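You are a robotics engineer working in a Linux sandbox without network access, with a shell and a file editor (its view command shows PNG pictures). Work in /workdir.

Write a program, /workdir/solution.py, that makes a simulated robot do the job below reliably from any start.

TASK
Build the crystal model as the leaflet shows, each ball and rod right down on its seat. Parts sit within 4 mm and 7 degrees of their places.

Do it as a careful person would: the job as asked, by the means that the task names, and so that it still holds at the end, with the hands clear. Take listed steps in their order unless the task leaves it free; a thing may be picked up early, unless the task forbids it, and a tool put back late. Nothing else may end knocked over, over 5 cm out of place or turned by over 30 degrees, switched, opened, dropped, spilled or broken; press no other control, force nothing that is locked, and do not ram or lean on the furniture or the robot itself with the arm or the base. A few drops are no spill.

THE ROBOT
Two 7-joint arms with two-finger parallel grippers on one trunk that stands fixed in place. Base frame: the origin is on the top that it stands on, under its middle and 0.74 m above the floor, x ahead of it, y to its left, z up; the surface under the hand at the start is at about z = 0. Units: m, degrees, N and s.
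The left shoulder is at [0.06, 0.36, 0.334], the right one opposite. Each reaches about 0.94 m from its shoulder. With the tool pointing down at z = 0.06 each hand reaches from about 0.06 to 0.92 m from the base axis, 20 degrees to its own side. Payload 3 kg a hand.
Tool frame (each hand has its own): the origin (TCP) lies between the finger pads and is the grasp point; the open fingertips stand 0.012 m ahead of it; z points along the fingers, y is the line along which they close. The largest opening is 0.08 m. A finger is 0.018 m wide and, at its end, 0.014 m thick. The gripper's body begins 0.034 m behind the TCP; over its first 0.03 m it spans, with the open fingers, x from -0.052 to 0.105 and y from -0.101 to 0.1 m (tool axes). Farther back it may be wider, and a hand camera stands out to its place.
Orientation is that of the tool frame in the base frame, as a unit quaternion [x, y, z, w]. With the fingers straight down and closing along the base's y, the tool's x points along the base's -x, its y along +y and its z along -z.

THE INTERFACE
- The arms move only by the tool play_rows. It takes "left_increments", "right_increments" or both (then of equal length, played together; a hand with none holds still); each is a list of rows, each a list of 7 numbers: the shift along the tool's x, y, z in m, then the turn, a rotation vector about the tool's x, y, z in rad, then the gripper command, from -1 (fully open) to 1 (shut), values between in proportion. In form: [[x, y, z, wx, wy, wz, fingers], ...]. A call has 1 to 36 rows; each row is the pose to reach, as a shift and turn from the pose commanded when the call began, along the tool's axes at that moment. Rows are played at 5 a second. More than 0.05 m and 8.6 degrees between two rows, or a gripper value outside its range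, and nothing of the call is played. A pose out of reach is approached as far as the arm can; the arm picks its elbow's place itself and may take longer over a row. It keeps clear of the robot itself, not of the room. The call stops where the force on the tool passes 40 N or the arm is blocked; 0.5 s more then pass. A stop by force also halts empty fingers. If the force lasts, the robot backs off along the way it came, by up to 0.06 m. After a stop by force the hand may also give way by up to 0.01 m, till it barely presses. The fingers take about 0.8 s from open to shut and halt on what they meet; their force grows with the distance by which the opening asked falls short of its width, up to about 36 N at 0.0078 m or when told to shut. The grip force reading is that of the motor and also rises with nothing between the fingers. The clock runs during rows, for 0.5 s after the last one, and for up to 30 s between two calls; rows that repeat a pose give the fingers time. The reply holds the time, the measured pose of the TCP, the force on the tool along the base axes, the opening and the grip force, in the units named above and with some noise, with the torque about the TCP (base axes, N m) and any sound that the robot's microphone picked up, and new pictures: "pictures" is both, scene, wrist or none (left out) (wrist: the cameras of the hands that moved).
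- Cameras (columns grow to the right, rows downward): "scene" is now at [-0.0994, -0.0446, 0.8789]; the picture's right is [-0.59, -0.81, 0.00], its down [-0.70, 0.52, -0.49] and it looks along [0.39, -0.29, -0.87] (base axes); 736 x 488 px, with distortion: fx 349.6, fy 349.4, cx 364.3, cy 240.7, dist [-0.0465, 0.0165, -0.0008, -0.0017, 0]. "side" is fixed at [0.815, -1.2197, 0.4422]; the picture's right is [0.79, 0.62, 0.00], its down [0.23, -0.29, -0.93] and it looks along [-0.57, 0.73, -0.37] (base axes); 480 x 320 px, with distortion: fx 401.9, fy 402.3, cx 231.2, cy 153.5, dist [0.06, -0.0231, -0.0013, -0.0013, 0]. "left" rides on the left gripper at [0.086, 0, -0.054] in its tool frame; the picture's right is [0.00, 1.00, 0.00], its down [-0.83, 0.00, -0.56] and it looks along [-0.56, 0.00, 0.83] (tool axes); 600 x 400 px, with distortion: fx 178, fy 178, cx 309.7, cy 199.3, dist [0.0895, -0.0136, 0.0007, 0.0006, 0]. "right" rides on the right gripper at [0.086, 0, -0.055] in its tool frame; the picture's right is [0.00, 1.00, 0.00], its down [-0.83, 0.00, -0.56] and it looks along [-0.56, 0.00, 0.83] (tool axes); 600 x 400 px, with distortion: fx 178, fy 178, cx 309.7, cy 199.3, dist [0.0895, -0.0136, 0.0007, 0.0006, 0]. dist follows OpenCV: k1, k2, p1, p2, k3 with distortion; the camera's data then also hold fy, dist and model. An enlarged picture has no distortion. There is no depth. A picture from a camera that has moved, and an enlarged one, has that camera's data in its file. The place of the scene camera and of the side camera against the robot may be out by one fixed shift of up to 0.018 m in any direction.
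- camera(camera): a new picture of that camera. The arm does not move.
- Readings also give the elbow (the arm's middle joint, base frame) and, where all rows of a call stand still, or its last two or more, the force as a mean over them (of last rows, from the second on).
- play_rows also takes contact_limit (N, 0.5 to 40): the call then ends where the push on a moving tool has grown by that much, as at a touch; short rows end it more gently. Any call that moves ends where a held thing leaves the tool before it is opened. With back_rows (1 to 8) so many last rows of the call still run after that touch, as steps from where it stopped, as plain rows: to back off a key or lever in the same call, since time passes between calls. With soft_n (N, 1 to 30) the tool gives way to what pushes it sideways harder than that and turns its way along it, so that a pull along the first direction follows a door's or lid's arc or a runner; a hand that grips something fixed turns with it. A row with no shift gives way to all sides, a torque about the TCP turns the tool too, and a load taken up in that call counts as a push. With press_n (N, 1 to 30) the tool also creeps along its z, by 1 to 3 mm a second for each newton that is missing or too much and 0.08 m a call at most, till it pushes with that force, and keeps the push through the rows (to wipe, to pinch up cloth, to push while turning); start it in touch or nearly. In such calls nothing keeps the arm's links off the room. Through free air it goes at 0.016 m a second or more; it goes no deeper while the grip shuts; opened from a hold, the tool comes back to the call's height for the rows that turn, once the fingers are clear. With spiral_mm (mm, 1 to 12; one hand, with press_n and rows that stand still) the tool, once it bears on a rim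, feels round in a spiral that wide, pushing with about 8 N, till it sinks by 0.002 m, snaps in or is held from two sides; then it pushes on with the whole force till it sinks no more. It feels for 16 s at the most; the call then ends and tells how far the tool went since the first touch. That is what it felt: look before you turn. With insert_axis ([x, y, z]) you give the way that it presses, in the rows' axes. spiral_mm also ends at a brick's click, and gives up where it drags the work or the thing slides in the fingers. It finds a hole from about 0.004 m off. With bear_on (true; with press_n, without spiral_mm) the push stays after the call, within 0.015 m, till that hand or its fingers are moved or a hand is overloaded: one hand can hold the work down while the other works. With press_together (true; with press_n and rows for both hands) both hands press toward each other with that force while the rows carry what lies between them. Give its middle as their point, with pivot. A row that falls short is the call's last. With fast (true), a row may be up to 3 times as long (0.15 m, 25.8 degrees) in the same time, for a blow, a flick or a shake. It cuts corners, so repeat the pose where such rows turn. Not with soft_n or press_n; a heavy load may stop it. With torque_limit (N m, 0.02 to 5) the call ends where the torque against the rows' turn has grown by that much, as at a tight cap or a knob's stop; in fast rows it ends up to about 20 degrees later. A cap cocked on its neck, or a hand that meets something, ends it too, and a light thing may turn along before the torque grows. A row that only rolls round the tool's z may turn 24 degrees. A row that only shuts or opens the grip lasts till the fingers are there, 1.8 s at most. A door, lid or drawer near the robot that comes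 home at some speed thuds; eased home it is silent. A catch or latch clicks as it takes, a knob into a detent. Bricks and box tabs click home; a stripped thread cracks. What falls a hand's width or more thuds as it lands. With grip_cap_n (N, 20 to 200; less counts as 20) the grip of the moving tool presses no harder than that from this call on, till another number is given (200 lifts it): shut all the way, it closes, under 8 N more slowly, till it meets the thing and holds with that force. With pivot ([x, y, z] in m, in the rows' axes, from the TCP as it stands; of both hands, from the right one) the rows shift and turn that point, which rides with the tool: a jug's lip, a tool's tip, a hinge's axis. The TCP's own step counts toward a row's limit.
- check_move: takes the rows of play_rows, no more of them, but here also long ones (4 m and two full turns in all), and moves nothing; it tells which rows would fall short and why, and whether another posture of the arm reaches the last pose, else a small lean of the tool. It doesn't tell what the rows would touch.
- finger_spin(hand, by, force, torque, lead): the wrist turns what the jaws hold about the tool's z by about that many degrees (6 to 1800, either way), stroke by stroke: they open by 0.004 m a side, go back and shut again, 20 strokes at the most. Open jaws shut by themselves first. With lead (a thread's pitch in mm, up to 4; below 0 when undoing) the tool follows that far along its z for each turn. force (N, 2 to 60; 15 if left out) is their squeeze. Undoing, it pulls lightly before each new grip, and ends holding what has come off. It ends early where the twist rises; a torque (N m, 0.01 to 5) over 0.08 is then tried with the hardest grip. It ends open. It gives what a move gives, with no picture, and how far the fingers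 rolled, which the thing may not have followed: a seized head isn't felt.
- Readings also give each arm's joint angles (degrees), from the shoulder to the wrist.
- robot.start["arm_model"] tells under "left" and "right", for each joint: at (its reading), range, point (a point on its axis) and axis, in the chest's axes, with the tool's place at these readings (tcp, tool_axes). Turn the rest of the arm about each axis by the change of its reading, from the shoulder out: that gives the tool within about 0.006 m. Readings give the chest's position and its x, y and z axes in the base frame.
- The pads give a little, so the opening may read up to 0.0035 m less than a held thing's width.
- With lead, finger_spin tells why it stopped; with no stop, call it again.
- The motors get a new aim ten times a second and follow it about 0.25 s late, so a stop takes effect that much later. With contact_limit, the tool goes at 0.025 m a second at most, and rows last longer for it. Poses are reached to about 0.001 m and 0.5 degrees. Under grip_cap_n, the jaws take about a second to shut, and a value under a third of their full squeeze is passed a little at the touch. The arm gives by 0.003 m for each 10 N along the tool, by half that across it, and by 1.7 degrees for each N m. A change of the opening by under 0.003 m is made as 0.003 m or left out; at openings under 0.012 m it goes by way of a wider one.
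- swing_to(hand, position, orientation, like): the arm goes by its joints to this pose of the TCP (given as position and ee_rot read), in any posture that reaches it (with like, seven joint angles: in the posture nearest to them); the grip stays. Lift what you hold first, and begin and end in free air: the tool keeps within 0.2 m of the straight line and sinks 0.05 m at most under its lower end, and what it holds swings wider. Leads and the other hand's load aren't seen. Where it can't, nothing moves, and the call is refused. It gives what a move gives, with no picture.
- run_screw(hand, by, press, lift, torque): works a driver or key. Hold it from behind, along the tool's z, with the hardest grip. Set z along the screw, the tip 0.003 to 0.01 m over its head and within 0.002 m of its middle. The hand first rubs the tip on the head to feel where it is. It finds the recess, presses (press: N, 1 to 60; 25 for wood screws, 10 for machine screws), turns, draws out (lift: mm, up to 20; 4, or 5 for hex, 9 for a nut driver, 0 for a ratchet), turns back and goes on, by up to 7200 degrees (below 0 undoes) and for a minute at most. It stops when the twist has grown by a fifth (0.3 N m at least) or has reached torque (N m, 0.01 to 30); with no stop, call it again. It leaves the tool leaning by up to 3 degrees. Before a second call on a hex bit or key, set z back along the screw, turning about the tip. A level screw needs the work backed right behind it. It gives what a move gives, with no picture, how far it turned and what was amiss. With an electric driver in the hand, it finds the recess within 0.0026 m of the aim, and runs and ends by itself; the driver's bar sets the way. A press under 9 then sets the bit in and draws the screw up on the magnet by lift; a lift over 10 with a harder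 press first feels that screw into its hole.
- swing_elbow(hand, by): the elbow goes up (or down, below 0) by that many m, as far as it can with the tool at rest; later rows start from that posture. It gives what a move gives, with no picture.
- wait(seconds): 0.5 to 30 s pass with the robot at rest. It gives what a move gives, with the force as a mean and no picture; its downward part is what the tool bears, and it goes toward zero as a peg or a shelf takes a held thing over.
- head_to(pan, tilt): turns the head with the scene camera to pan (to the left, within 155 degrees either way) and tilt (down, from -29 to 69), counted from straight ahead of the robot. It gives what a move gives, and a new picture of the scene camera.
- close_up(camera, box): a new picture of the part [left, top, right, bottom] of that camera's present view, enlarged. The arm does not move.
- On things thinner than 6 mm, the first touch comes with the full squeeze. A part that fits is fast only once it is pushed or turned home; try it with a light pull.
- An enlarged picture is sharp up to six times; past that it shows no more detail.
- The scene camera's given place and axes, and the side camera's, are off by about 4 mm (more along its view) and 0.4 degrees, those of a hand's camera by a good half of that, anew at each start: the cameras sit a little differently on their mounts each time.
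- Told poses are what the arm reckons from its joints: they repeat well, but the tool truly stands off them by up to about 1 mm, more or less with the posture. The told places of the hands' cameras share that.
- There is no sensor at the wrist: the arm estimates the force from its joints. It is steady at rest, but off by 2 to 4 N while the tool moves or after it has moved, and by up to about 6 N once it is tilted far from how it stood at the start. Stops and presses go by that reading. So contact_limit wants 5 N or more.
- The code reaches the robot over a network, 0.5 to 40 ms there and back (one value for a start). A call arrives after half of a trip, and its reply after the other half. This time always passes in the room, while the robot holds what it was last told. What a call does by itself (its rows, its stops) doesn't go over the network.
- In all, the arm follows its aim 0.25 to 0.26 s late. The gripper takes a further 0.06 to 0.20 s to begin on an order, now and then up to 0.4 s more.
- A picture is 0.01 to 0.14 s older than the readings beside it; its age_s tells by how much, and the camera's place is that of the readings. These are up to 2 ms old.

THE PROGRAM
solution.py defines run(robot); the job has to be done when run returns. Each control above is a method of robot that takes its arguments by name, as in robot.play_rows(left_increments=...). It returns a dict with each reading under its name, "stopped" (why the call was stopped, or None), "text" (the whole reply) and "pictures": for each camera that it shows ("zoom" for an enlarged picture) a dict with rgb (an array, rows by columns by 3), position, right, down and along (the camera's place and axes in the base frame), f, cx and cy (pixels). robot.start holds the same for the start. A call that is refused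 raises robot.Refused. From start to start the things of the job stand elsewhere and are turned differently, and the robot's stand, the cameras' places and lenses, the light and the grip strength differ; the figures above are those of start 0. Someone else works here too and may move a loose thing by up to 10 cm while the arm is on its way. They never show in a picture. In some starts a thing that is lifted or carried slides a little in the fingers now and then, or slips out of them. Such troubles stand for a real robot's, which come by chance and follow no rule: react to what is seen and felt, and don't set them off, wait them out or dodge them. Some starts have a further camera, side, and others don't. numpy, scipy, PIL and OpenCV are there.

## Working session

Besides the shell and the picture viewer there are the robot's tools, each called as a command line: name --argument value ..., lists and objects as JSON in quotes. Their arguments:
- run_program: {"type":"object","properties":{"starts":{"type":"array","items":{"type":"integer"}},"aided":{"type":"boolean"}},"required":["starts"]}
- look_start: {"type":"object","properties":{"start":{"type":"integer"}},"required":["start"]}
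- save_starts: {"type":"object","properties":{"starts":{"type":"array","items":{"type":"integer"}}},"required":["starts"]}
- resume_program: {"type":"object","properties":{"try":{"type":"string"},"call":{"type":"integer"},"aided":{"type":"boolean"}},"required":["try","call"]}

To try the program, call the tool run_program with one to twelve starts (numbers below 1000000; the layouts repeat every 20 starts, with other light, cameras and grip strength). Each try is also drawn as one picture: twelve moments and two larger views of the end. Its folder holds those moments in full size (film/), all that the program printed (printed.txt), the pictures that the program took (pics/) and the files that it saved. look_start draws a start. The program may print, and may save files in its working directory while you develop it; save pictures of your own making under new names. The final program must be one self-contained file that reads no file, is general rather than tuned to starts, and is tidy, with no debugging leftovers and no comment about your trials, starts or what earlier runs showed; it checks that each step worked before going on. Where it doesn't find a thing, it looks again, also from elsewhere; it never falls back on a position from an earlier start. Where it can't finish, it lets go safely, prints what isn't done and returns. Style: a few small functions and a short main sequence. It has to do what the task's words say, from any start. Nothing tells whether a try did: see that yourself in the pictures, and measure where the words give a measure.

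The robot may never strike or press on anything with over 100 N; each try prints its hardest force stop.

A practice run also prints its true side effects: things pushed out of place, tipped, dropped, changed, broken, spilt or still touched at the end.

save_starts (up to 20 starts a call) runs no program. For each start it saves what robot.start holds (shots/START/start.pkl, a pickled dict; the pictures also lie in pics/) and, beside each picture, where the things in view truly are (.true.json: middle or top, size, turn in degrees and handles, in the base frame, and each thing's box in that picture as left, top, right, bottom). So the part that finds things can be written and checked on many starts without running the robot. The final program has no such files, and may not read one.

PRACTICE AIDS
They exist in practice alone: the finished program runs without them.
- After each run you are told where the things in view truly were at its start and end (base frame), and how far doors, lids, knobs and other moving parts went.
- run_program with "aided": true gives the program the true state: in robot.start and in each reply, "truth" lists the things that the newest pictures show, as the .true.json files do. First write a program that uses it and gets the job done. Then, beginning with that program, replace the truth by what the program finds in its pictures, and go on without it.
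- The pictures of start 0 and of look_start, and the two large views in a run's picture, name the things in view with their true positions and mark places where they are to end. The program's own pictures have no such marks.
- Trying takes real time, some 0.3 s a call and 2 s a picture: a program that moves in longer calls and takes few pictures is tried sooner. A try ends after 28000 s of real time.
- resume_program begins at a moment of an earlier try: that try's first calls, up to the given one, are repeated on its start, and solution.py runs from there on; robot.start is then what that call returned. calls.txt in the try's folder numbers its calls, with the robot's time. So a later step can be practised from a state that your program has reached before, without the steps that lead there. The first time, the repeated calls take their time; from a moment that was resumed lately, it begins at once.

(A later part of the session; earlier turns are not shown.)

View /workdir/tmp/a.png

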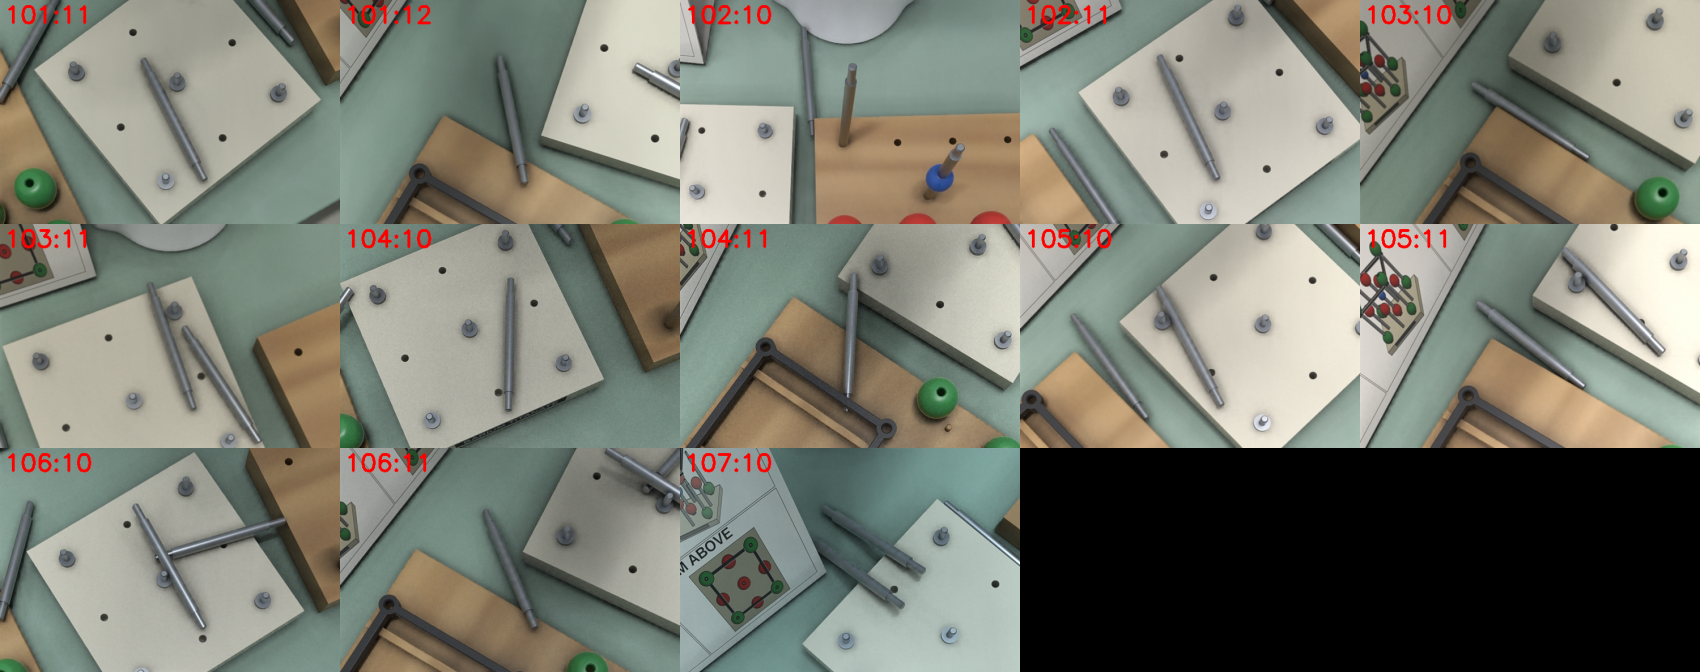

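```bash
cd /workdir; ls; wc -l src/*; cat src/a_shapes.py src/b_vision.py
```

```text
__pycache__
dev
pics
runs
shots
solution.py
src
start0
sv
tmp
  255 src/a_shapes.py
  191 src/b_vision.py
  260 src/c_find.py
  213 src/d_arm.py
  126 src/e_plan.py
  455 src/f_job.py
 1500 total
"""Build the barium titanate model of the leaflet with the right arm and its hand camera.

Every thing is a known shape whose pose is fitted to its outline in enlarged pictures. The same shapes serve to
choose grips and ways that touch nothing else. Units are m, degrees and N; poses are in the robot's base frame.
"""
import itertools
from contextlib import suppress
from dataclasses import dataclass, field

import cv2
import numpy as np
from scipy.spatial.transform import Rotation as Rot

UP = np.array([0.0, 0.0, 1.0])


# ---------------------------------------------------------------- geometry

def norm(v):
    return np.linalg.norm(v, axis=-1)


def unit(v):
    return v / np.maximum(norm(v), 1e-12)[..., None]


def turn(axis, degrees):
    return Rot.from_euler(axis, degrees, degrees=True).as_matrix()


def angle(a, b):
    return np.degrees(np.arctan2(norm(np.cross(a, b)), np.sum(a * b, axis=-1)))


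def heading(v):
    return np.degrees(np.arctan2(v[..., 1], v[..., 0]))


def align(a, b):
    """The smallest rotation that takes direction a to direction b."""
    return Rot.from_rotvec(unit(np.cross(a, b) + [1e-9, 0, 0]) * np.radians(angle(a, b))).as_matrix()


def directions(step):
    """Directions about that many degrees apart, all round."""
    k = np.arange(int(41253 / step ** 2)) + 0.5
    z = 1 - 2 * k / len(k)
    return np.vstack([UP, np.c_[np.sqrt(1 - z * z) * np.cos(2.39996 * k), np.sqrt(1 - z * z) * np.sin(2.39996 * k), z]])


def spokes(ways, n):
    """n directions square to each of these ways."""
    first = unit(np.cross(ways, [0.3, 0.9, 0.1]))
    return np.stack([np.cos(a) * first + np.sin(a) * np.cross(ways, first) for a in np.arange(n) * 2 * np.pi / n], -2)


def lathe(profile, at=(0, 0), n=24):
    a = np.linspace(0, 2 * np.pi, n, endpoint=False)
    return np.vstack([np.c_[at[0] + r * np.cos(a), at[1] + r * np.sin(a), np.full(n, z)] for r, z in profile])


def globe(r, half):
    latitude = np.linspace(-1, 1, 25) * np.arcsin(half / r)
    return lathe(zip(r * np.cos(latitude), r * np.sin(latitude)), n=48)


def block(low, high):
    return np.array(list(itertools.product(*zip(low, high))), float)


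def beads(a, b, r, step=0.006):
    """A row of spheres (x, y, z, radius) from a to b."""
    n = int(norm(np.subtract(b, a)) / step) + 2
    return np.c_[np.linspace(a, b, n), np.full(n, r)]


# ---------------------------------------------------------------- the kit

@dataclass
class Shape:
    solids: list                # convex point clouds, each with its tone
    marks: list                 # flat figures, each with its tone and the way it faces along z
    beads: np.ndarray           # spheres that fill it, to keep clear of
    width: float = 0.0          # between the fingers
    foot: float = 0.0           # from its origin down to the end that goes onto the seat
    hold: float = 0.0           # from its origin up to where it is gripped
    colour: str = ''
    radius: float = 0.0         # of its ball
    stems: tuple = ()           # spans along z of bare shaft
    box: np.ndarray = None      # the low and high corner of a slab


def ball_shape(colour, r, flat=None):
    """A ball; one that is flat at this distance from its middle has a bore."""
    mouths = [(lathe([(0.0038, s * 0.0155)]), 'bore', s) for s in (1, -1) if flat]
    return Shape([(globe(r, flat or r), colour)], mouths, np.array([[0, 0, 0, r]]), 2 * r, flat or r, 0, colour, r)


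def rod_shape(low, high, tips, colour='', r=0.0, hold=0.0):
    """A shaft from low to high with thinner tips of the given lengths, and maybe a ball at its origin."""
    solids, shoulders = [(lathe([(0.005, low), (0.005, high)]), 'metal')], []
    for end, tip in zip((low, high), (-tips[0], tips[1])):
        if tip:
            profile = [(0.0035, end), (0.0035, end + tip - np.sign(tip) * 0.001), (0.0025, end + tip)]
            solids.append((lathe(profile), 'metal'))
            shoulders += [(lathe([(0.005, end)]), 'metal', np.sign(tip))] * bool(hold)
    filling = beads([0, 0, low - tips[0] + 0.005], [0, 0, high + tips[1] - 0.005], 0.005)
    if r:
        solids.append((globe(r, r), colour))
        filling = np.vstack([filling, [0, 0, 0, r]])
    stems = [(a, b) for a, b in ((low, -r), (r, high)) if b - a > 0.02]
    return Shape(solids, shoulders, filling, 0.01 if hold else 2 * r, tips[0] - low, hold, colour, r, stems)


def slab_shape(x, y, top, tone, holes=(), solids=(), filling=()):
    rim = np.array([(-x, -y, top), (x, -y, top), (x, y, top), (-x, y, top)])
    marks = [(rim, tone, 1)] + [(lathe([(0.004, top)], at), 'dark', 1) for at in holes]
    filling = np.vstack([beads(rim[i - 1], rim[i], -0.002, 0.012) for i in range(4)] + list(filling))
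    return Shape(list(solids), marks, filling, box=np.array([(-x, -y, 0), (x, y, top)]))


def base_plate():
    pegs = [lathe([(0.0035, 0.024), (0.0035, 0.035), (0.0025, 0.036)], at) for at in CORNERS + MIDDLE]
    collars = [lathe([(0.0075, BASE_TOP), (0.0075, 0.024)], at) for at in CORNERS + MIDDLE]
    return slab_shape(0.1, 0.1, BASE_TOP, 'light', EDGES, [(cloud, 'metal') for cloud in pegs + collars],
                [[[*at, z, 0.005] for at in CORNERS + MIDDLE for z in (0.025, 0.031)]])


def square_frame():
    ends = [(CORNERS[i - 1], CORNERS[i]) for i in range(4)]
    bars = [block([*np.minimum(a, b) - 0.0037, -0.0036], [*np.maximum(a, b) + 0.0037, 0.0036]) for a, b in ends]
    eyes = [lathe([(0.0095, -0.0039), (0.0095, 0.0039)], at) for at in CORNERS]
    filling = [beads([*a, 0], [*b, 0], 0.0055) for a, b in ends] + [[[*at, 0, 0.01] for at in CORNERS]]
    return Shape([(cloud, 'metal') for cloud in bars + eyes], [], np.vstack(filling), 0.008, 0.004)


CORNERS = [(0.07, 0.07), (-0.07, 0.07), (-0.07, -0.07), (0.07, -0.07)]
EDGES = [(0.07, 0), (0, 0.07), (-0.07, 0), (0, -0.07)]
MIDDLE = [(0, 0)]
RACK_HOLES = [(x, y) for x in (-0.06, 0.06) for y in (-0.09, -0.03, 0.03, 0.09)] + MIDDLE
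RACK_TOP, TRAY_TOP, BASE_TOP = 0.025, 0.008, 0.022
SHAPES = {
    'green': ball_shape('green', 0.019),
    'red': ball_shape('red', 0.018),
    'blue': ball_shape('blue', 0.013),
    'green ball': ball_shape('green', 0.019, 0.0165),
    'red ball': ball_shape('red', 0.018, 0.0165),
    'stemmed ball': rod_shape(-0.089, 0, (0.012, 0), 'red', 0.018),
    'centre rod': rod_shape(-0.0535, 0.0535, (0.014, 0.014), 'blue', 0.013, hold=0.041),
    'corner rod': rod_shape(-0.0495, 0.0495, (0.018, 0.018), hold=0.039),
    'frame': square_frame(),
    'base': base_plate(),
    'rack': slab_shape(0.09, 0.12, RACK_TOP, 'light', RACK_HOLES),
    'tray': slab_shape(0.145, 0.135, TRAY_TOP, 'wood',
                 filling=[beads((-0.14, y, 0.013), (0.02, y, 0.013), 0.004) for y in (-0.045, 0.045)]),
    'leaflet': slab_shape(0.14, 0.3, 0.1, 'light'),
}


@dataclass(frozen=True)
class Seat:
    kind: str
    spot: tuple                 # of the seated part's origin, in the axes of its plate
    depth: float                # how far the part sinks from its first touch
    plate: str


def seats(kind, spots, z, depth, plate='base'):
    return [Seat(kind, (*at, z), depth, plate) for at in spots]


LEAFLET = [
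    seats('green ball', CORNERS, 0.0405, 0.012) + seats('red ball', MIDDLE, 0.0405, 0.012),
    seats('centre rod', MIDDLE, 0.1105, 0.014),
    seats('stemmed ball', EDGES, 0.111, 0.012),
    seats('corner rod', CORNERS, 0.1065, 0.018),
    seats('frame', MIDDLE, 0.16, 0.018),
    seats('green ball', CORNERS, 0.1805, 0.01) + seats('red ball', MIDDLE, 0.1805, 0.014),
]
SPARE = [                       # where a part can be set down on the way
    *seats('stemmed ball', RACK_HOLES, 0.114, 0.012, 'rack'), *seats('corner rod', RACK_HOLES, 0.0745, 0.018, 'rack'),
    *seats('centre rod', RACK_HOLES, 0.0785, 0.014, 'rack'),
    *seats('frame', [(-0.058, 0)], 0.021, 0.008, 'tray')]


@dataclass(eq=False)
class Thing:
    kind: str
    p: np.ndarray
    R: np.ndarray = field(default_factory=lambda: np.eye(3))

    @property
    def shape(self):
        return SHAPES[self.kind]

    @property
    def axis(self):
        return self.R[:, 2]

    def at(self, local):
        return self.p + np.asarray(local) @ self.R.T

    def local(self, points):
        return (points - self.p) @ self.R

    def beads(self):
        return np.c_[self.at(self.shape.beads[:, :3]), self.shape.beads[:, 3]]

    def moved(self, p, R=np.eye(3)):
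        """The same thing, carried along by a frame at p with axes R."""
        return Thing(self.kind, p + R @ self.p, R @ self.R)

    def turned(self, R):
        return Thing(self.kind, self.p, R @ self.R)

    def copy(self):
        return self.turned(np.eye(3))

    def seen_from(self, p, R):
        return Thing(self.kind, (self.p - p) @ R, R.T @ self.R)


def extent(thing, margin=0.008):
    spheres = thing.beads()
    return block(np.min(spheres[:, :3] - spheres[:, 3:], axis=0) - margin,
                 np.max(spheres[:, :3] + spheres[:, 3:], axis=0) + margin)


def box_distance(points, box):
    return norm(np.maximum(np.maximum(box[0] - points, points - box[1]), 0))


def distances(a, b):
    """For each bead of the first thing, its room from the second; below 0 where it cuts into that."""
    own, other = a.beads(), b.beads()
    room = np.min(norm(own[:, None, :3] - other[:, :3]) - other[:, 3], axis=1)
    if b.shape.box is not None:
        room = np.minimum(room, box_distance(b.local(own[:, :3]), b.shape.box))
    return room - own[:, 3]


def distance(a, b):
    return distances(a, b).min()


def hand_boxes(gap):
    """The gripper in its own axes, as pairs of low and high corners; the fingers come first."""
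    w = gap / 2
    fingers = [((-0.009, w, -0.008), (0.009, w + 0.014, 0.012)), ((-0.011, w, -0.034), (0.011, w + 0.027, -0.008))]
    fingers += [((a[0], -b[1], a[2]), (b[0], -a[1], b[2])) for a, b in fingers]
    return np.array(fingers + [
        ((-0.023, -0.103, -0.05), (0.023, 0.103, -0.034)), ((-0.027, -0.103, -0.07), (0.027, 0.103, -0.05)),
        ((-0.032, -0.103, -0.115), (0.032, 0.103, -0.07)), ((-0.053, -0.017, -0.086), (-0.029, 0.017, -0.043)),
        ((0.074, -0.014, -0.083), (0.11, 0.014, -0.047)), ((0.03, -0.01, -0.098), (0.08, 0.01, -0.066)),
        ((-0.045, -0.09, -0.165), (0.045, 0.045, -0.105)), ((-0.06, -0.06, -0.29), (0.06, 0.06, -0.165))])


# ---------------------------------------------------------------- pictures

# Weights of log red, green and blue that give more on a surface of that tone than beside it.
TINTS = {'green': (-0.5, 1, -0.5), 'red': (1, -1, 0), 'blue': (-0.5, -0.5, 1), 'wood': (1, -0.5, -0.5),
         'light': (1, 0, 0), 'dark': (-0.4, -0.4, -0.2), 'metal': (0, 0, 0), 'bore': (0, 0, 0)}
CHROMA = {'green': (-0.6, -0.42), 'red': (1.0, -0.08), 'blue': (-0.35, 0.53)}      # log red/green, log blue/green


def camera_pose(picture):
    axes = np.array([picture[k] for k in ('right', 'down', 'along')]).T
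    return np.array(picture['position']), Rot.from_matrix(axes).as_matrix()


class View:
    """An undistorted picture. mount corrects the camera's told place: a shift and a turn in its own axes."""

    def __init__(self, picture, mount, fingers=()):
        soft = cv2.GaussianBlur(picture['rgb'].astype('f4'), (0, 0), 0.8)
        self.root, self.log = np.sqrt(soft), np.log(soft + 4)
        self.size = np.array(soft.shape[1::-1])
        self.f, self.centre = picture['f'], np.array([picture['cx'], picture['cy']])
        self.told, self.fingers = camera_pose(picture), fingers
        self.remount(mount)

    def remount(self, mount):
        self.p = self.told[0] + self.told[1] @ mount[:3]
        self.R = self.told[1] @ Rot.from_rotvec(mount[3:]).as_matrix()

    def project(self, points):
        q = (points - self.p) @ self.R
        depth = np.maximum(q[..., 2], 0.005)
        return self.centre + self.f * q[..., :2] / depth[..., None], depth

    def rays(self, uv):
        return unit(np.c_[(uv - self.centre) / self.f, np.ones(len(uv))]) @ self.R.T

    def shows(self, uv, margin=3):
        return np.all((uv >= margin) & (uv <= self.size - 1 - margin), axis=-1)

    def tint(self, tone):
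        return self.log @ np.float32(TINTS[tone])

    def patches(self, colour):
        chroma = self.log[..., ::2] - self.log[..., 1:2] + [0, 0.08]
        a, b = np.array(CHROMA[colour]) / norm(np.array(CHROMA[colour])) ** 2
        return (chroma @ [a, b] - 0.6 * np.abs(chroma @ [-b, a]) > 0.48).astype('u1')

    def sample(self, image, uv):
        flat = uv.reshape(-1, 2).astype('f4')
        grid = np.resize(flat, (len(flat) // 1000 + 1, 1000, 2))
        values = cv2.remap(image, grid, None, cv2.INTER_LINEAR, borderMode=cv2.BORDER_REPLICATE)
        return values.reshape(-1, *image.shape[2:])[:len(flat)].reshape(uv.shape[:-1] + image.shape[2:])

    def hull(self, cloud):
        """The corners of a convex cloud's outline, in space and in the picture."""
        uv = self.project(cloud)[0]
        corners = cv2.convexHull(uv.astype('f4'), returnPoints=False).ravel()
        return cloud[corners], uv[corners]

    def cover(self, things):
        """A test of which points of a thing show in the picture, with these things and the fingers in the way."""
        nearest, owner = np.full(self.size[::-1], 9.0, 'f4'), np.full(self.size[::-1], -2, 'f4')
        clouds = [(i, t.at(cloud)) for i, t in enumerate(things) for cloud, _ in t.shape.solids]
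        clouds = [(self.project(c)[1].min(), i, c) for i, c in clouds + [(-2, cloud) for cloud in self.fingers]]
        for depth, i, cloud in sorted((c for c in clouds if c[0] > 0.01), key=lambda c: -c[0]):
            corners = np.round(self.hull(cloud)[1]).astype('i4')
            for image, value in ((nearest, float(depth)), (owner, i)):
                cv2.polylines(cv2.fillConvexPoly(image, corners, value), [corners], True, value, 4)
        slabs = [t for t in things if t.kind in ('base', 'rack')]

        def seen(thing, points):
            uv, depth = self.project(points)
            u, v = np.moveaxis(np.clip(np.round(uv), 0, self.size - 1).astype(int), -1, 0)
            own = owner[v, u] == (things.index(thing) if thing in things else -1)
            clear = self.shows(uv) & (own | (nearest[v, u] > depth))
            for slab in slabs:
                eye, q, (x, y, top) = slab.local(self.p), slab.local(points), slab.shape.box[1]
                crossing = eye + (q - eye) * (eye[2] - top) / np.maximum(eye[2] - q[..., 2:], 1e-6)
                clear &= (q[..., 2] > top - 0.001) | np.any(np.abs(crossing[..., :2]) > (x, y), axis=-1)
            return clear

        return seen

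    def contrast(self, uv, normal, span):
        """How plainly an edge across the normal shows within span of each point, from 0 to 1."""
        along = normal[..., ::-1] * [1, -1]
        across, beside = (norm(self.sample(self.root, uv + span * d) - self.sample(self.root, uv - span * d))
                          for d in (normal, along))
        plain = np.maximum(across - beside, 0)
        return plain / (plain + 0.6)

    def edges(self, uv, normal, reach, tints):
        """How far along its normal the likeliest edge lies from each point, and its strength."""
        t = np.arange(-np.ceil(reach) - 1, np.ceil(reach) + 1.1, 0.5)
        lines = uv[:, None] + t[:, None] * normal[:, None]
        along = (normal[:, ::-1] * [1, -1])[:, None]
        profile = sum(self.sample(self.root, lines + k * along) for k in (-1.5, 0, 1.5)) / 3
        slope = profile[:, 2:] - profile[:, :-2]
        strength = norm(slope) * (np.sum(slope / (profile[:, 1:-1] + 1) * tints[:, None], axis=2) <= 0)
        before, here, after = strength[:, :-2], strength[:, 1:-1], strength[:, 2:]
        merit = (here >= before) * (here > after) * here / (here + 0.8) * np.exp(-(t[2:-2] / reach) ** 2)
        best = np.arange(len(uv)), merit.argmax(axis=1)
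        bend = np.maximum(2 * here[best] - before[best] - after[best], 1e-6)
        offset = t[2:-2][best[1]] + np.clip(0.25 * (after[best] - before[best]) / bend, -0.25, 0.25)
        return offset, here[best] * (merit[best] > 0)


def within(polygon, uv, margin=0.0):
    sides = unit(np.roll(polygon, -1, axis=0) - polygon)[:, ::-1] * [1, -1]
    return np.max(uv @ sides.T - np.sum(sides * polygon, axis=1), axis=1) < margin


def outline(view, thing, seen):
    """Rows for the visible points of a thing's outline and marks: place, normal in the picture, tone and piece."""
    shape, rows = thing.shape, [np.zeros((0, 7))]
    hulls = [(cloud[:, 2].mean(), view.hull(thing.at(cloud))[1]) for cloud, _ in shape.solids]
    for i, (cloud, tone, side) in enumerate([(*solid, 0) for solid in shape.solids] + shape.marks):
        if side and shape.box is None and side * unit(view.p - thing.at(cloud[0])) @ thing.axis < 0.3:
            continue
        points, corners = view.hull(thing.at(cloud))
        depth = view.project(points)[1]
        if depth.max() < 0.02 or np.any(corners.min(axis=0) > view.size) or np.any(corners.max(axis=0) < 0):
            continue
        sides = np.roll(points, -1, axis=0) - points
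        ends = np.r_[0, np.cumsum(norm(sides))]
        s = np.linspace(0, ends[-1], int(np.clip(ends[-1] * view.f / depth.mean() / 4, 16, 300)), endpoint=False)
        k = np.searchsorted(ends, s, 'right') - 1
        P = points[k] + (s - ends[k])[:, None] * unit(sides)[k]
        uv, keep = view.project(P)[0], seen(thing, P)
        for j, (z, hull) in enumerate(hulls):
            if j != i and side * (z - cloud[0, 2]) >= 0:
                keep &= ~within(hull, uv, 1.0)
        normal = unit(view.project(P + 0.001 * unit(sides)[k])[0] - uv)[:, ::-1] * [1, -1]
        rows.append(np.c_[P, normal, np.tile([list(TINTS).index(tone), i], (len(P), 1))][keep])
    return np.vstack(rows)


def edge_equations(view, things, seen, reach, near):
    """For each outline point: its edge's offset and the reach in pixels, its weight, piece, and how motions shift it."""
    rows = np.vstack([outline(view, thing, seen) + np.eye(7)[6] * 100 * i for i, thing in enumerate(things)])
    if near is not None:
        rows = rows[norm(rows[:, :3] - near) < 0.026]
    if len(rows) < 8:
        return None
    P, normal, tones = rows[:, :3], rows[:, 3:5], np.eye(len(TINTS))[rows[:, 5].astype(int)]
    uv, depth = view.project(P)
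    zoom, piece = view.f / depth, rows[:, 6].astype(int)
    reach = max(1.5, reach * np.median(zoom))
    offset, strength = view.edges(uv, normal, reach, tones @ list(TINTS.values()))
    weight = np.clip(strength / 0.3 - 0.5, 0, 1) * 15 / (np.bincount(piece)[piece] + 30) / (0.16 + (0.00015 * zoom) ** 2)
    slant = np.sum((uv - view.centre) * normal, axis=1) / view.f
    push = (np.c_[normal, -slant] * zoom[:, None]) @ view.R.T
    effect = np.c_[push, np.cross(P - things[0].p, push), -push @ view.R, -np.cross(P - view.p, push) @ view.R,
                   tones * zoom[:, None]]
    return offset, np.full(len(P), reach), weight, piece, effect


def fit(things, views, scene, shift, twist, reach=0.003, axes=np.eye(3), mount=None, near=None):
    """Move things, as one body, onto their edges in the views; return the share of their outline that lies on one.

    shift (m) and twist (degrees) tell how far they may be off along and about the axes. A given mount is refined too.
    Where near is given, only the outline close to that point counts. The edges of each tone may all lie a little
    inside or outside, as shiny rims do. In the share, small pieces count almost as much as large ones.
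    """
    covers = [view.cover(scene) for view in views]
    spread = np.r_[np.ones(3) * shift, np.ones(3) * np.radians(twist),
                   np.repeat([0.0025, 0.004], 3) * (mount is not None), np.full(len(TINTS), 0.00015)]
    scale = np.diag(spread)
    scale[:6, :6] = np.kron(np.eye(2), axes) * spread[:6]
    total = 0 * spread
    for width in np.geomspace(reach, 0.0004, 7):
        found = [e for e in (edge_equations(v, things, seen, width, near) for v, seen in zip(views, covers)) if e]
        if not found:
            return 0.0
        offset, pixels, weight, piece, effect = (np.concatenate(column) for column in zip(*found))
        effect, step = effect @ scale, 0 * spread
        for _ in range(6):
            miss = offset - effect @ step
            w = weight / (1 + (miss / (0.35 * pixels)) ** 2) ** 2
            step = np.linalg.solve(effect.T * w @ effect + np.eye(len(step)), effect.T * w @ offset - total)
        total[:12], motion = total[:12] + step[:12], scale @ step
        pivot, R = things[0].p, Rot.from_rotvec(motion[3:6]).as_matrix()
        for thing in things:
            thing.p, thing.R = pivot + motion[:3] + R @ (thing.p - pivot), R @ thing.R
        if mount is not None:
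            mount += motion[6:12]
            for view in views:
                view.remount(mount)
    return np.average((weight > 0) & (np.abs(miss) < 0.6 * pixels), weights=1 / (np.bincount(piece)[piece] + 20))
```

```bash
cd /workdir; cat src/c_find.py
```

```text
# ---------------------------------------------------------------- finding things

AREA = np.array([[0.02, -1.16], [0.66, 0.1]])       # the part of the table that is searched
CELL = 0.002
WAYS = directions(2)


def contours(mask):
    return cv2.findContours(mask, cv2.RETR_EXTERNAL, cv2.CHAIN_APPROX_NONE)[0]


def ball_sights(view, colour):
    """The direction and angular radius of each round patch of that colour."""
    mask, sights = view.patches(colour), []
    for contour in contours(mask) if colour == 'blue' else ():      # its shaft cuts into the blue ball's patch
        cv2.fillConvexPoly(mask, cv2.convexHull(contour), 1)
    for contour in contours(mask):
        area, rim = cv2.contourArea(contour), view.rays(contour[view.shows(contour, 1)].astype(float))
        if area < 50 or len(rim) < 20:
            continue
        inside = cv2.distanceTransform(cv2.drawContours(0 * mask, [contour], 0, 1, -1), cv2.DIST_L2, 5)
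        while inside.max() > max(4, 0.1 * np.sqrt(area)):
            _, size, _, peak = cv2.minMaxLoc(inside)
            cv2.circle(inside, peak, int(1.5 * size), 0, -1)
            way = view.rays(np.array([peak], float))[0]
            radius = np.percentile(angle(rim, way), 100 * min(0.7, 3 * size / len(rim)))
            for slack in (0.3, 0.2, 0.12, 0.08, 0.07, 0.07):
                near = np.abs(angle(rim, way) - radius) < slack * radius
                if near.sum() > 8:
                    plane = np.linalg.lstsq(rim[near], np.ones(near.sum()), rcond=None)[0]
                    way, radius = unit(plane), np.degrees(np.arccos(min(1 - 1e-9, 1 / norm(plane))))
            sectors = np.unique(np.argmax(rim[near] @ spokes(way, 24).T, axis=1))
            if len(sectors) > 11 and all(angle(way, w) > 0.5 * r for w, r in sights):
                sights.append((way, 1.04 * radius + np.degrees(1 / view.f)))      # a ball's rim mirrors its surroundings
    return sights


def find_balls(views, colour):
    """Where balls of that colour are, each seen in at least two views."""
    shape = SHAPES[colour]
    sights = [(v, way, shape.radius / np.sin(np.radians(radius)))
              for v in views for way, radius in ball_sights(v, colour)]
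    if not sights:
        return []
    eyes, ways, ranges = (np.array(column) for column in zip(*[(v.p, way, far) for v, way, far in sights]))
    guesses = []
    for i, j in itertools.combinations(range(len(sights)), 2):
        if norm(eyes[i] - eyes[j]) > 0.03 and angle(ways[i], ways[j]) > 6:
            s, t = np.linalg.lstsq(np.c_[ways[i], -ways[j]], eyes[j] - eyes[i], rcond=None)[0]
            p = (eyes[i] + s * ways[i] + eyes[j] + t * ways[j]) / 2
            misfit = np.hypot(norm(np.cross(p - eyes, ways)) / 0.004, (norm(p - eyes) / ranges - 1) / 0.11)
            if max(misfit[i], misfit[j]) < 1 and 0.005 < p[2] < 0.215:
                guesses.append((np.maximum(1 - misfit ** 2, 0), p, [i, j]))
    found, free = [], np.ones(len(sights), bool)
    for votes, p, pair in sorted(guesses, key=lambda g: -g[0].sum()):
        if free[pair].all() and all(norm(p - t.p) > 1.5 * shape.radius for t in found):
            free &= votes == 0
            found.append(Thing(colour, p))
    return found


def aloft(points, scene):
    """Which points lie above the table and the plates."""
    plates = [t for t in scene if t.shape.box is not None]
    return np.all([points[:, 2] > -0.003] + [box_distance(t.local(points + 0.003 * UP), t.shape.box) > 0 for t in plates], axis=0)


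def showing(views, points):
    return [view for view in views if view.shows(view.project(points)[0]).any()]


def shaft_contrast(views, scene, a, b):
    """How plainly both sides of a shaft show, for each pair of end points a and b."""
    points = a[:, None] + np.linspace(0.04, 0.96, 12)[:, None] * (b - a)[:, None]
    total, count = np.zeros(len(a)), 4
    for view in showing(views, points):
        side = 0.005 * unit(np.cross((b - a)[:, None], points - view.p))
        left, right = view.project(points + side)[0], view.project(points - side)[0]
        width, normal = norm(left - right), unit(left - right)
        seen = view.cover(scene)(None, points) & (norm(left[:, :1] - left[:, -1:]) > 2 * width)
        span = np.maximum(0.12 * width, 1.2)[..., None]
        plain = np.sqrt(view.contrast(left, normal, span) * view.contrast(right, normal, span))
        total, count = total + np.sum(seen * plain, axis=1), count + seen.sum(axis=1)
    return total / count


def aim_stem(part, views, scene, ways):
    """The rod turned about its ball to those of these ways that the views bear out best."""
    scene, guesses = scene + [Thing(part.shape.colour, part.p)], []
    merit = np.mean([shaft_contrast(views, scene, part.p + low * ways, part.p + high * ways)
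                     for low, high in part.shape.stems], axis=0)
    for _ in range(5):
        way = ways[merit.argmax()]
        merit[angle(ways, way) < 5] = -1
        guesses.append(part.turned(align(part.axis, way)))
    return guesses


def streak_rods(view, views, scene):
    """Corner rods that would explain the plainest straight streaks of a view, each after how well it would."""
    lines = cv2.createLineSegmentDetector().detect(np.uint8(view.root.mean(axis=2) * 16))[0]
    ends = np.zeros((0, 2, 2)) if lines is None else lines.reshape(-1, 2, 2)
    rays = view.rays(ends[norm(ends[:, 0] - ends[:, 1]) > view.f / 30].reshape(-1, 2)).reshape(-1, 2, 3)
    across = unit(np.cross(rays[:, :1], rays[:, 1:])) * 0.005 / view.p[2]
    rays = np.vstack([rays + k * across for k in np.linspace(-1.2, 1.2, 9)])
    rays = rays[np.all(rays[..., 2] < -0.3, axis=1)]
    if not len(rays):
        return

    def reach(ray, z):
        return view.p + ray * (z - view.p[2]) / ray[..., 2:]

    merit = shaft_contrast([view], scene, reach(rays[:, 0], 0.03), reach(rays[:, 1], 0.03))
    heights = np.array(list(itertools.product(np.arange(0.005, 0.16, 0.004), repeat=2)))
    for _ in range(8):
        pair = rays[merit.argmax()]
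        merit[angle(rays, pair).max(axis=1) < 2.5] = -1
        a, b = reach(pair[0], heights[:, :1]), reach(pair[1], heights[:, 1:])
        likely = (np.abs(norm(a - b) - 0.085) < 0.055) & (heights.min(axis=1) < 0.08) & aloft(a, scene) & aloft(b, scene)
        if likely.any():
            plain = shaft_contrast(views, scene, a[likely], b[likely])
            a, b = a[likely][plain.argmax()], b[likely][plain.argmax()]
            yield plain.max(), Thing('corner rod', (a + b) / 2, align(UP, (a - b) * np.sign(a[2] - b[2] + 1e-9)))


def rests(rod, scene):
    """Whether a rod lies in the searched area, cuts into nothing and is borne up on both sides of its middle."""
    room = np.min([rod.beads()[:, 2] - 0.005] + [distances(rod, thing) for thing in scene], axis=0)
    borne = max(half.min() for half in np.array_split(room, 2)) < 0.006
    return borne and room.min() > -0.0035 and box_distance(rod.p[:2], AREA) == 0


def hone_shaft(rod, views, scene, span):
    """The rod moved onto its two sides and then slid by up to span to where it rests and fits, after its share."""
    ends, views = rod.at([(0, 0, -0.04), (0, 0, 0.04)]), showing(views, rod.beads()[:, :3])
    scatter = np.random.default_rng(0).normal(size=(4000, 2, 2)) @ spokes(rod.axis, 4)[:2]
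    for spread in (0.005, 0.003, 0.002, 0.001, 0.0005):
        tries = np.vstack([ends[None], ends + spread * scatter])
        ends = tries[shaft_contrast(views, scene, tries[:, 0], tries[:, 1]).argmax()]
    rod = Thing(rod.kind, ends.mean(axis=0), align(UP, (ends[1] - ends[0]) * np.sign(ends[1, 2] - ends[0, 2] + 1e-9)))
    guesses = [rod.moved(slide * rod.axis) for slide in np.arange(-span, span, 0.004)]
    shares = [(fit([guess], views, scene + [guess], 0.002, 1, 0.002), guess) for guess in guesses if rests(guess, scene)]
    return max(shares, key=lambda pair: pair[0], default=(0, rod))


def find_shafts(views, scene):
    """What may be corner rods that lie or lean anywhere, each after its share of outline; the likeliest first."""
    found = []
    for _, rod in sorted((g for view in views for g in streak_rods(view, views, scene)), key=lambda g: -g[0]):
        if len(found) < 8 and all(distance(rod, other) > -0.003 for other in scene + [t for _, t in found]):
            found.append(hone_shaft(rod, views, scene, 0.04))
    return sorted(found, key=lambda pair: -pair[0])


def bore_contrast(part, views, scene, ways, held):
    """How plainly the mouth of a ball's bore shows, for each of these ways that the bore may run.
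    It is dark, unless the ball is held up and something pale shows through."""
    total, count, around, colour = 0, 0.7, spokes(ways, 8), part.shape.colour
    for view in views:
        glow = np.dstack([view.log[..., 1 if colour == 'green' else 0], view.tint(colour)])
        facing = ways @ unit(view.p - part.p)
        mouth = part.p + 0.0158 * np.sign(facing)[:, None] * ways
        seen = np.clip((np.abs(facing) - 0.3) / 0.3, 0, 1) * view.cover(scene + [part])(part, mouth)
        inner, outer = (view.sample(glow, view.project(mouth[:, None] + r * around)[0]) for r in (0.0022, 0.0058))
        darker, paler = np.moveaxis(outer - inner, -1, 0)
        plain = np.clip(np.sort(darker + 0.7 * held * np.maximum(paler, 0), axis=1)[:, :6], -0.5, 0.8).mean(axis=1)
        total, count = total + seen * plain, count + seen
    return total / count


def aim_bore(part, views, scene, ways, held=False):
    """The ball turned to the one of these ways in which its bore shows best, and how well it does."""
    merit = bore_contrast(part, views, scene, ways, held)
    return part.turned(align(part.axis, ways[merit.argmax()])), merit.max()


def identify(ball, views, scene):
    """The part that a coloured ball belongs to, as it lies among the other things of the scene; or None."""
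    if fit([ball], views, scene + [ball], 0.003, 0) < 0.3:
        return None
    upright = Thing({'green': 'green ball', 'red': 'red ball', 'blue': 'centre rod'}[ball.kind], ball.p)
    if not upright.shape.stems:
        bored, plain = aim_bore(upright, views, scene, WAYS[WAYS[:, 2] >= 0])
        if plain > 0.15 or ball.kind == 'green':
            part = upright if angle(bored.axis, UP) < 12 else bored
            fit([part], views, scene + [part], 0.002, 4 * (part is bored))
            return part
        upright.kind = 'stemmed ball'
    tips = ball.p - upright.shape.foot * WAYS
    resting = aloft(tips, scene) & (tips[:, 2] < 0.065) & (WAYS[:, 2] > (-0.3 if ball.kind == 'red' else 0))
    guesses = aim_stem(upright, views, scene, WAYS[resting]) if resting.any() else []
    shares = {guess: fit([guess], views, scene + [guess], 0.002, 4) for guess in guesses}
    if tips[0, 2] > -0.004:
        shares[upright] = fit([upright], views, scene + [upright], 0.002, 0) + 0.08
    return max(shares, key=shares.get, default=None)


def plan_edges(views, z, tone):
    """The edges of that tone as they lie in the level plane at height z: a map of capped gradients."""
    x, y = (np.arange(low, high, CELL) for low, high in AREA.T)
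    grid = np.stack([*np.meshgrid(x, y), np.full((len(y), len(x)), z)], axis=-1)
    total, count = 0, 0.5
    for view in views:
        uv = view.project(grid)[0]
        plan = cv2.GaussianBlur(view.sample(view.tint(tone), uv), (0, 0), 0.8)
        slope = np.dstack(np.gradient(plan)[::-1])
        seen = view.shows(uv, 6)[..., None]
        total, count = total + seen * slope / (norm(slope)[..., None] + 0.03), count + seen
    return (total / count).astype('f4')


def square_guesses(edges, rectangles, count=3):
    """The best places and turns for nested rectangles (half length, half width, 1 if the tone lies inside else -1)."""
    half = int(max(np.hypot(x, y) for x, y, _ in rectangles) / CELL) + 2
    padded = cv2.copyMakeBorder(edges, half, half, half, half, cv2.BORDER_CONSTANT)
    best, yaws = np.zeros(edges.shape[:2]), np.zeros(edges.shape[:2])
    for yaw in np.arange(0, 90 if rectangles[0][0] == rectangles[0][1] else 180, 2.0):
        template, R = np.zeros((2 * half + 1, 2 * half + 1, 2), 'f4'), turn('z', yaw)[:2, :2]
        for x, y, sign in rectangles:
            corners = np.array([(-x, -y), (x, -y), (x, y), (-x, y)]) @ R.T / CELL + half
            for a, b in zip(corners, np.roll(corners, -1, axis=0)):
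                u, v = np.round(np.linspace(a, b, 200)).astype(int).T
                template[v, u] = sign * unit(b - a)[::-1] * [-1, 1]
        merit = cv2.matchTemplate(padded, template, cv2.TM_CCORR) / np.sum(template ** 2)
        best, yaws = np.maximum(best, merit), np.where(merit > best, yaw, yaws)
    for _ in range(count):
        _, _, _, (u, v) = cv2.minMaxLoc(best)
        yield AREA[0] + CELL * np.array([u, v]), yaws[v, u]
        cv2.circle(best, (u, v), 4, 0, -1)


def find_square(views, kind, scene, known=None):
    """Find the base, the rack or the tray, first where it is known to have stood; or None."""
    def match(plate):
        return fit([plate], views, scene, (0.004, 0.004, 0.0007), (0, 0, 2), 0.005)

    if known and match(known) > 0.5:
        return known
    rim, tone, _ = SHAPES[kind].marks[0]
    guesses = [Thing(kind, np.r_[xy, 0], turn('z', (yaw + 90) % 180 - 90))
               for xy, yaw in square_guesses(plan_edges(views, rim[2, 2], tone), [(*rim[2, :2], 1)])]
    shares = {guess: match(guess) for guess in guesses + [known] * bool(known)}
    return max((guess for guess in shares if shares[guess] > 0.35), key=shares.get, default=None)


def find_frame(views, scene):
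    """Find the frame on its rails, or else lying level or aslant at another height; or None."""
    found = []
    for z in (0.021, 0.004, 0.012, 0.03, 0.04, 0.05, 0.135, 0.15, 0.16, 0.17, 0.18):
        for xy, yaw in square_guesses(plan_edges(views, z + 0.002, 'dark'), [(0.074, 0.074, 1), (0.066, 0.066, -1)], 2):
            frame = Thing('frame', np.r_[xy, z], turn('z', yaw))
            tilt = 5 if found else 0.05
            share = [fit([frame], views, scene, (0.004, 0.004, tilt / 500), (tilt, tilt, 2), r) for r in (0.008, 0.003)][-1]
            if share > (0.75 if found else 0.6):
                return frame
            found.append((share, frame))
    share, frame = max(found, key=lambda pair: pair[0])
    return frame if share > 0.5 else None
```

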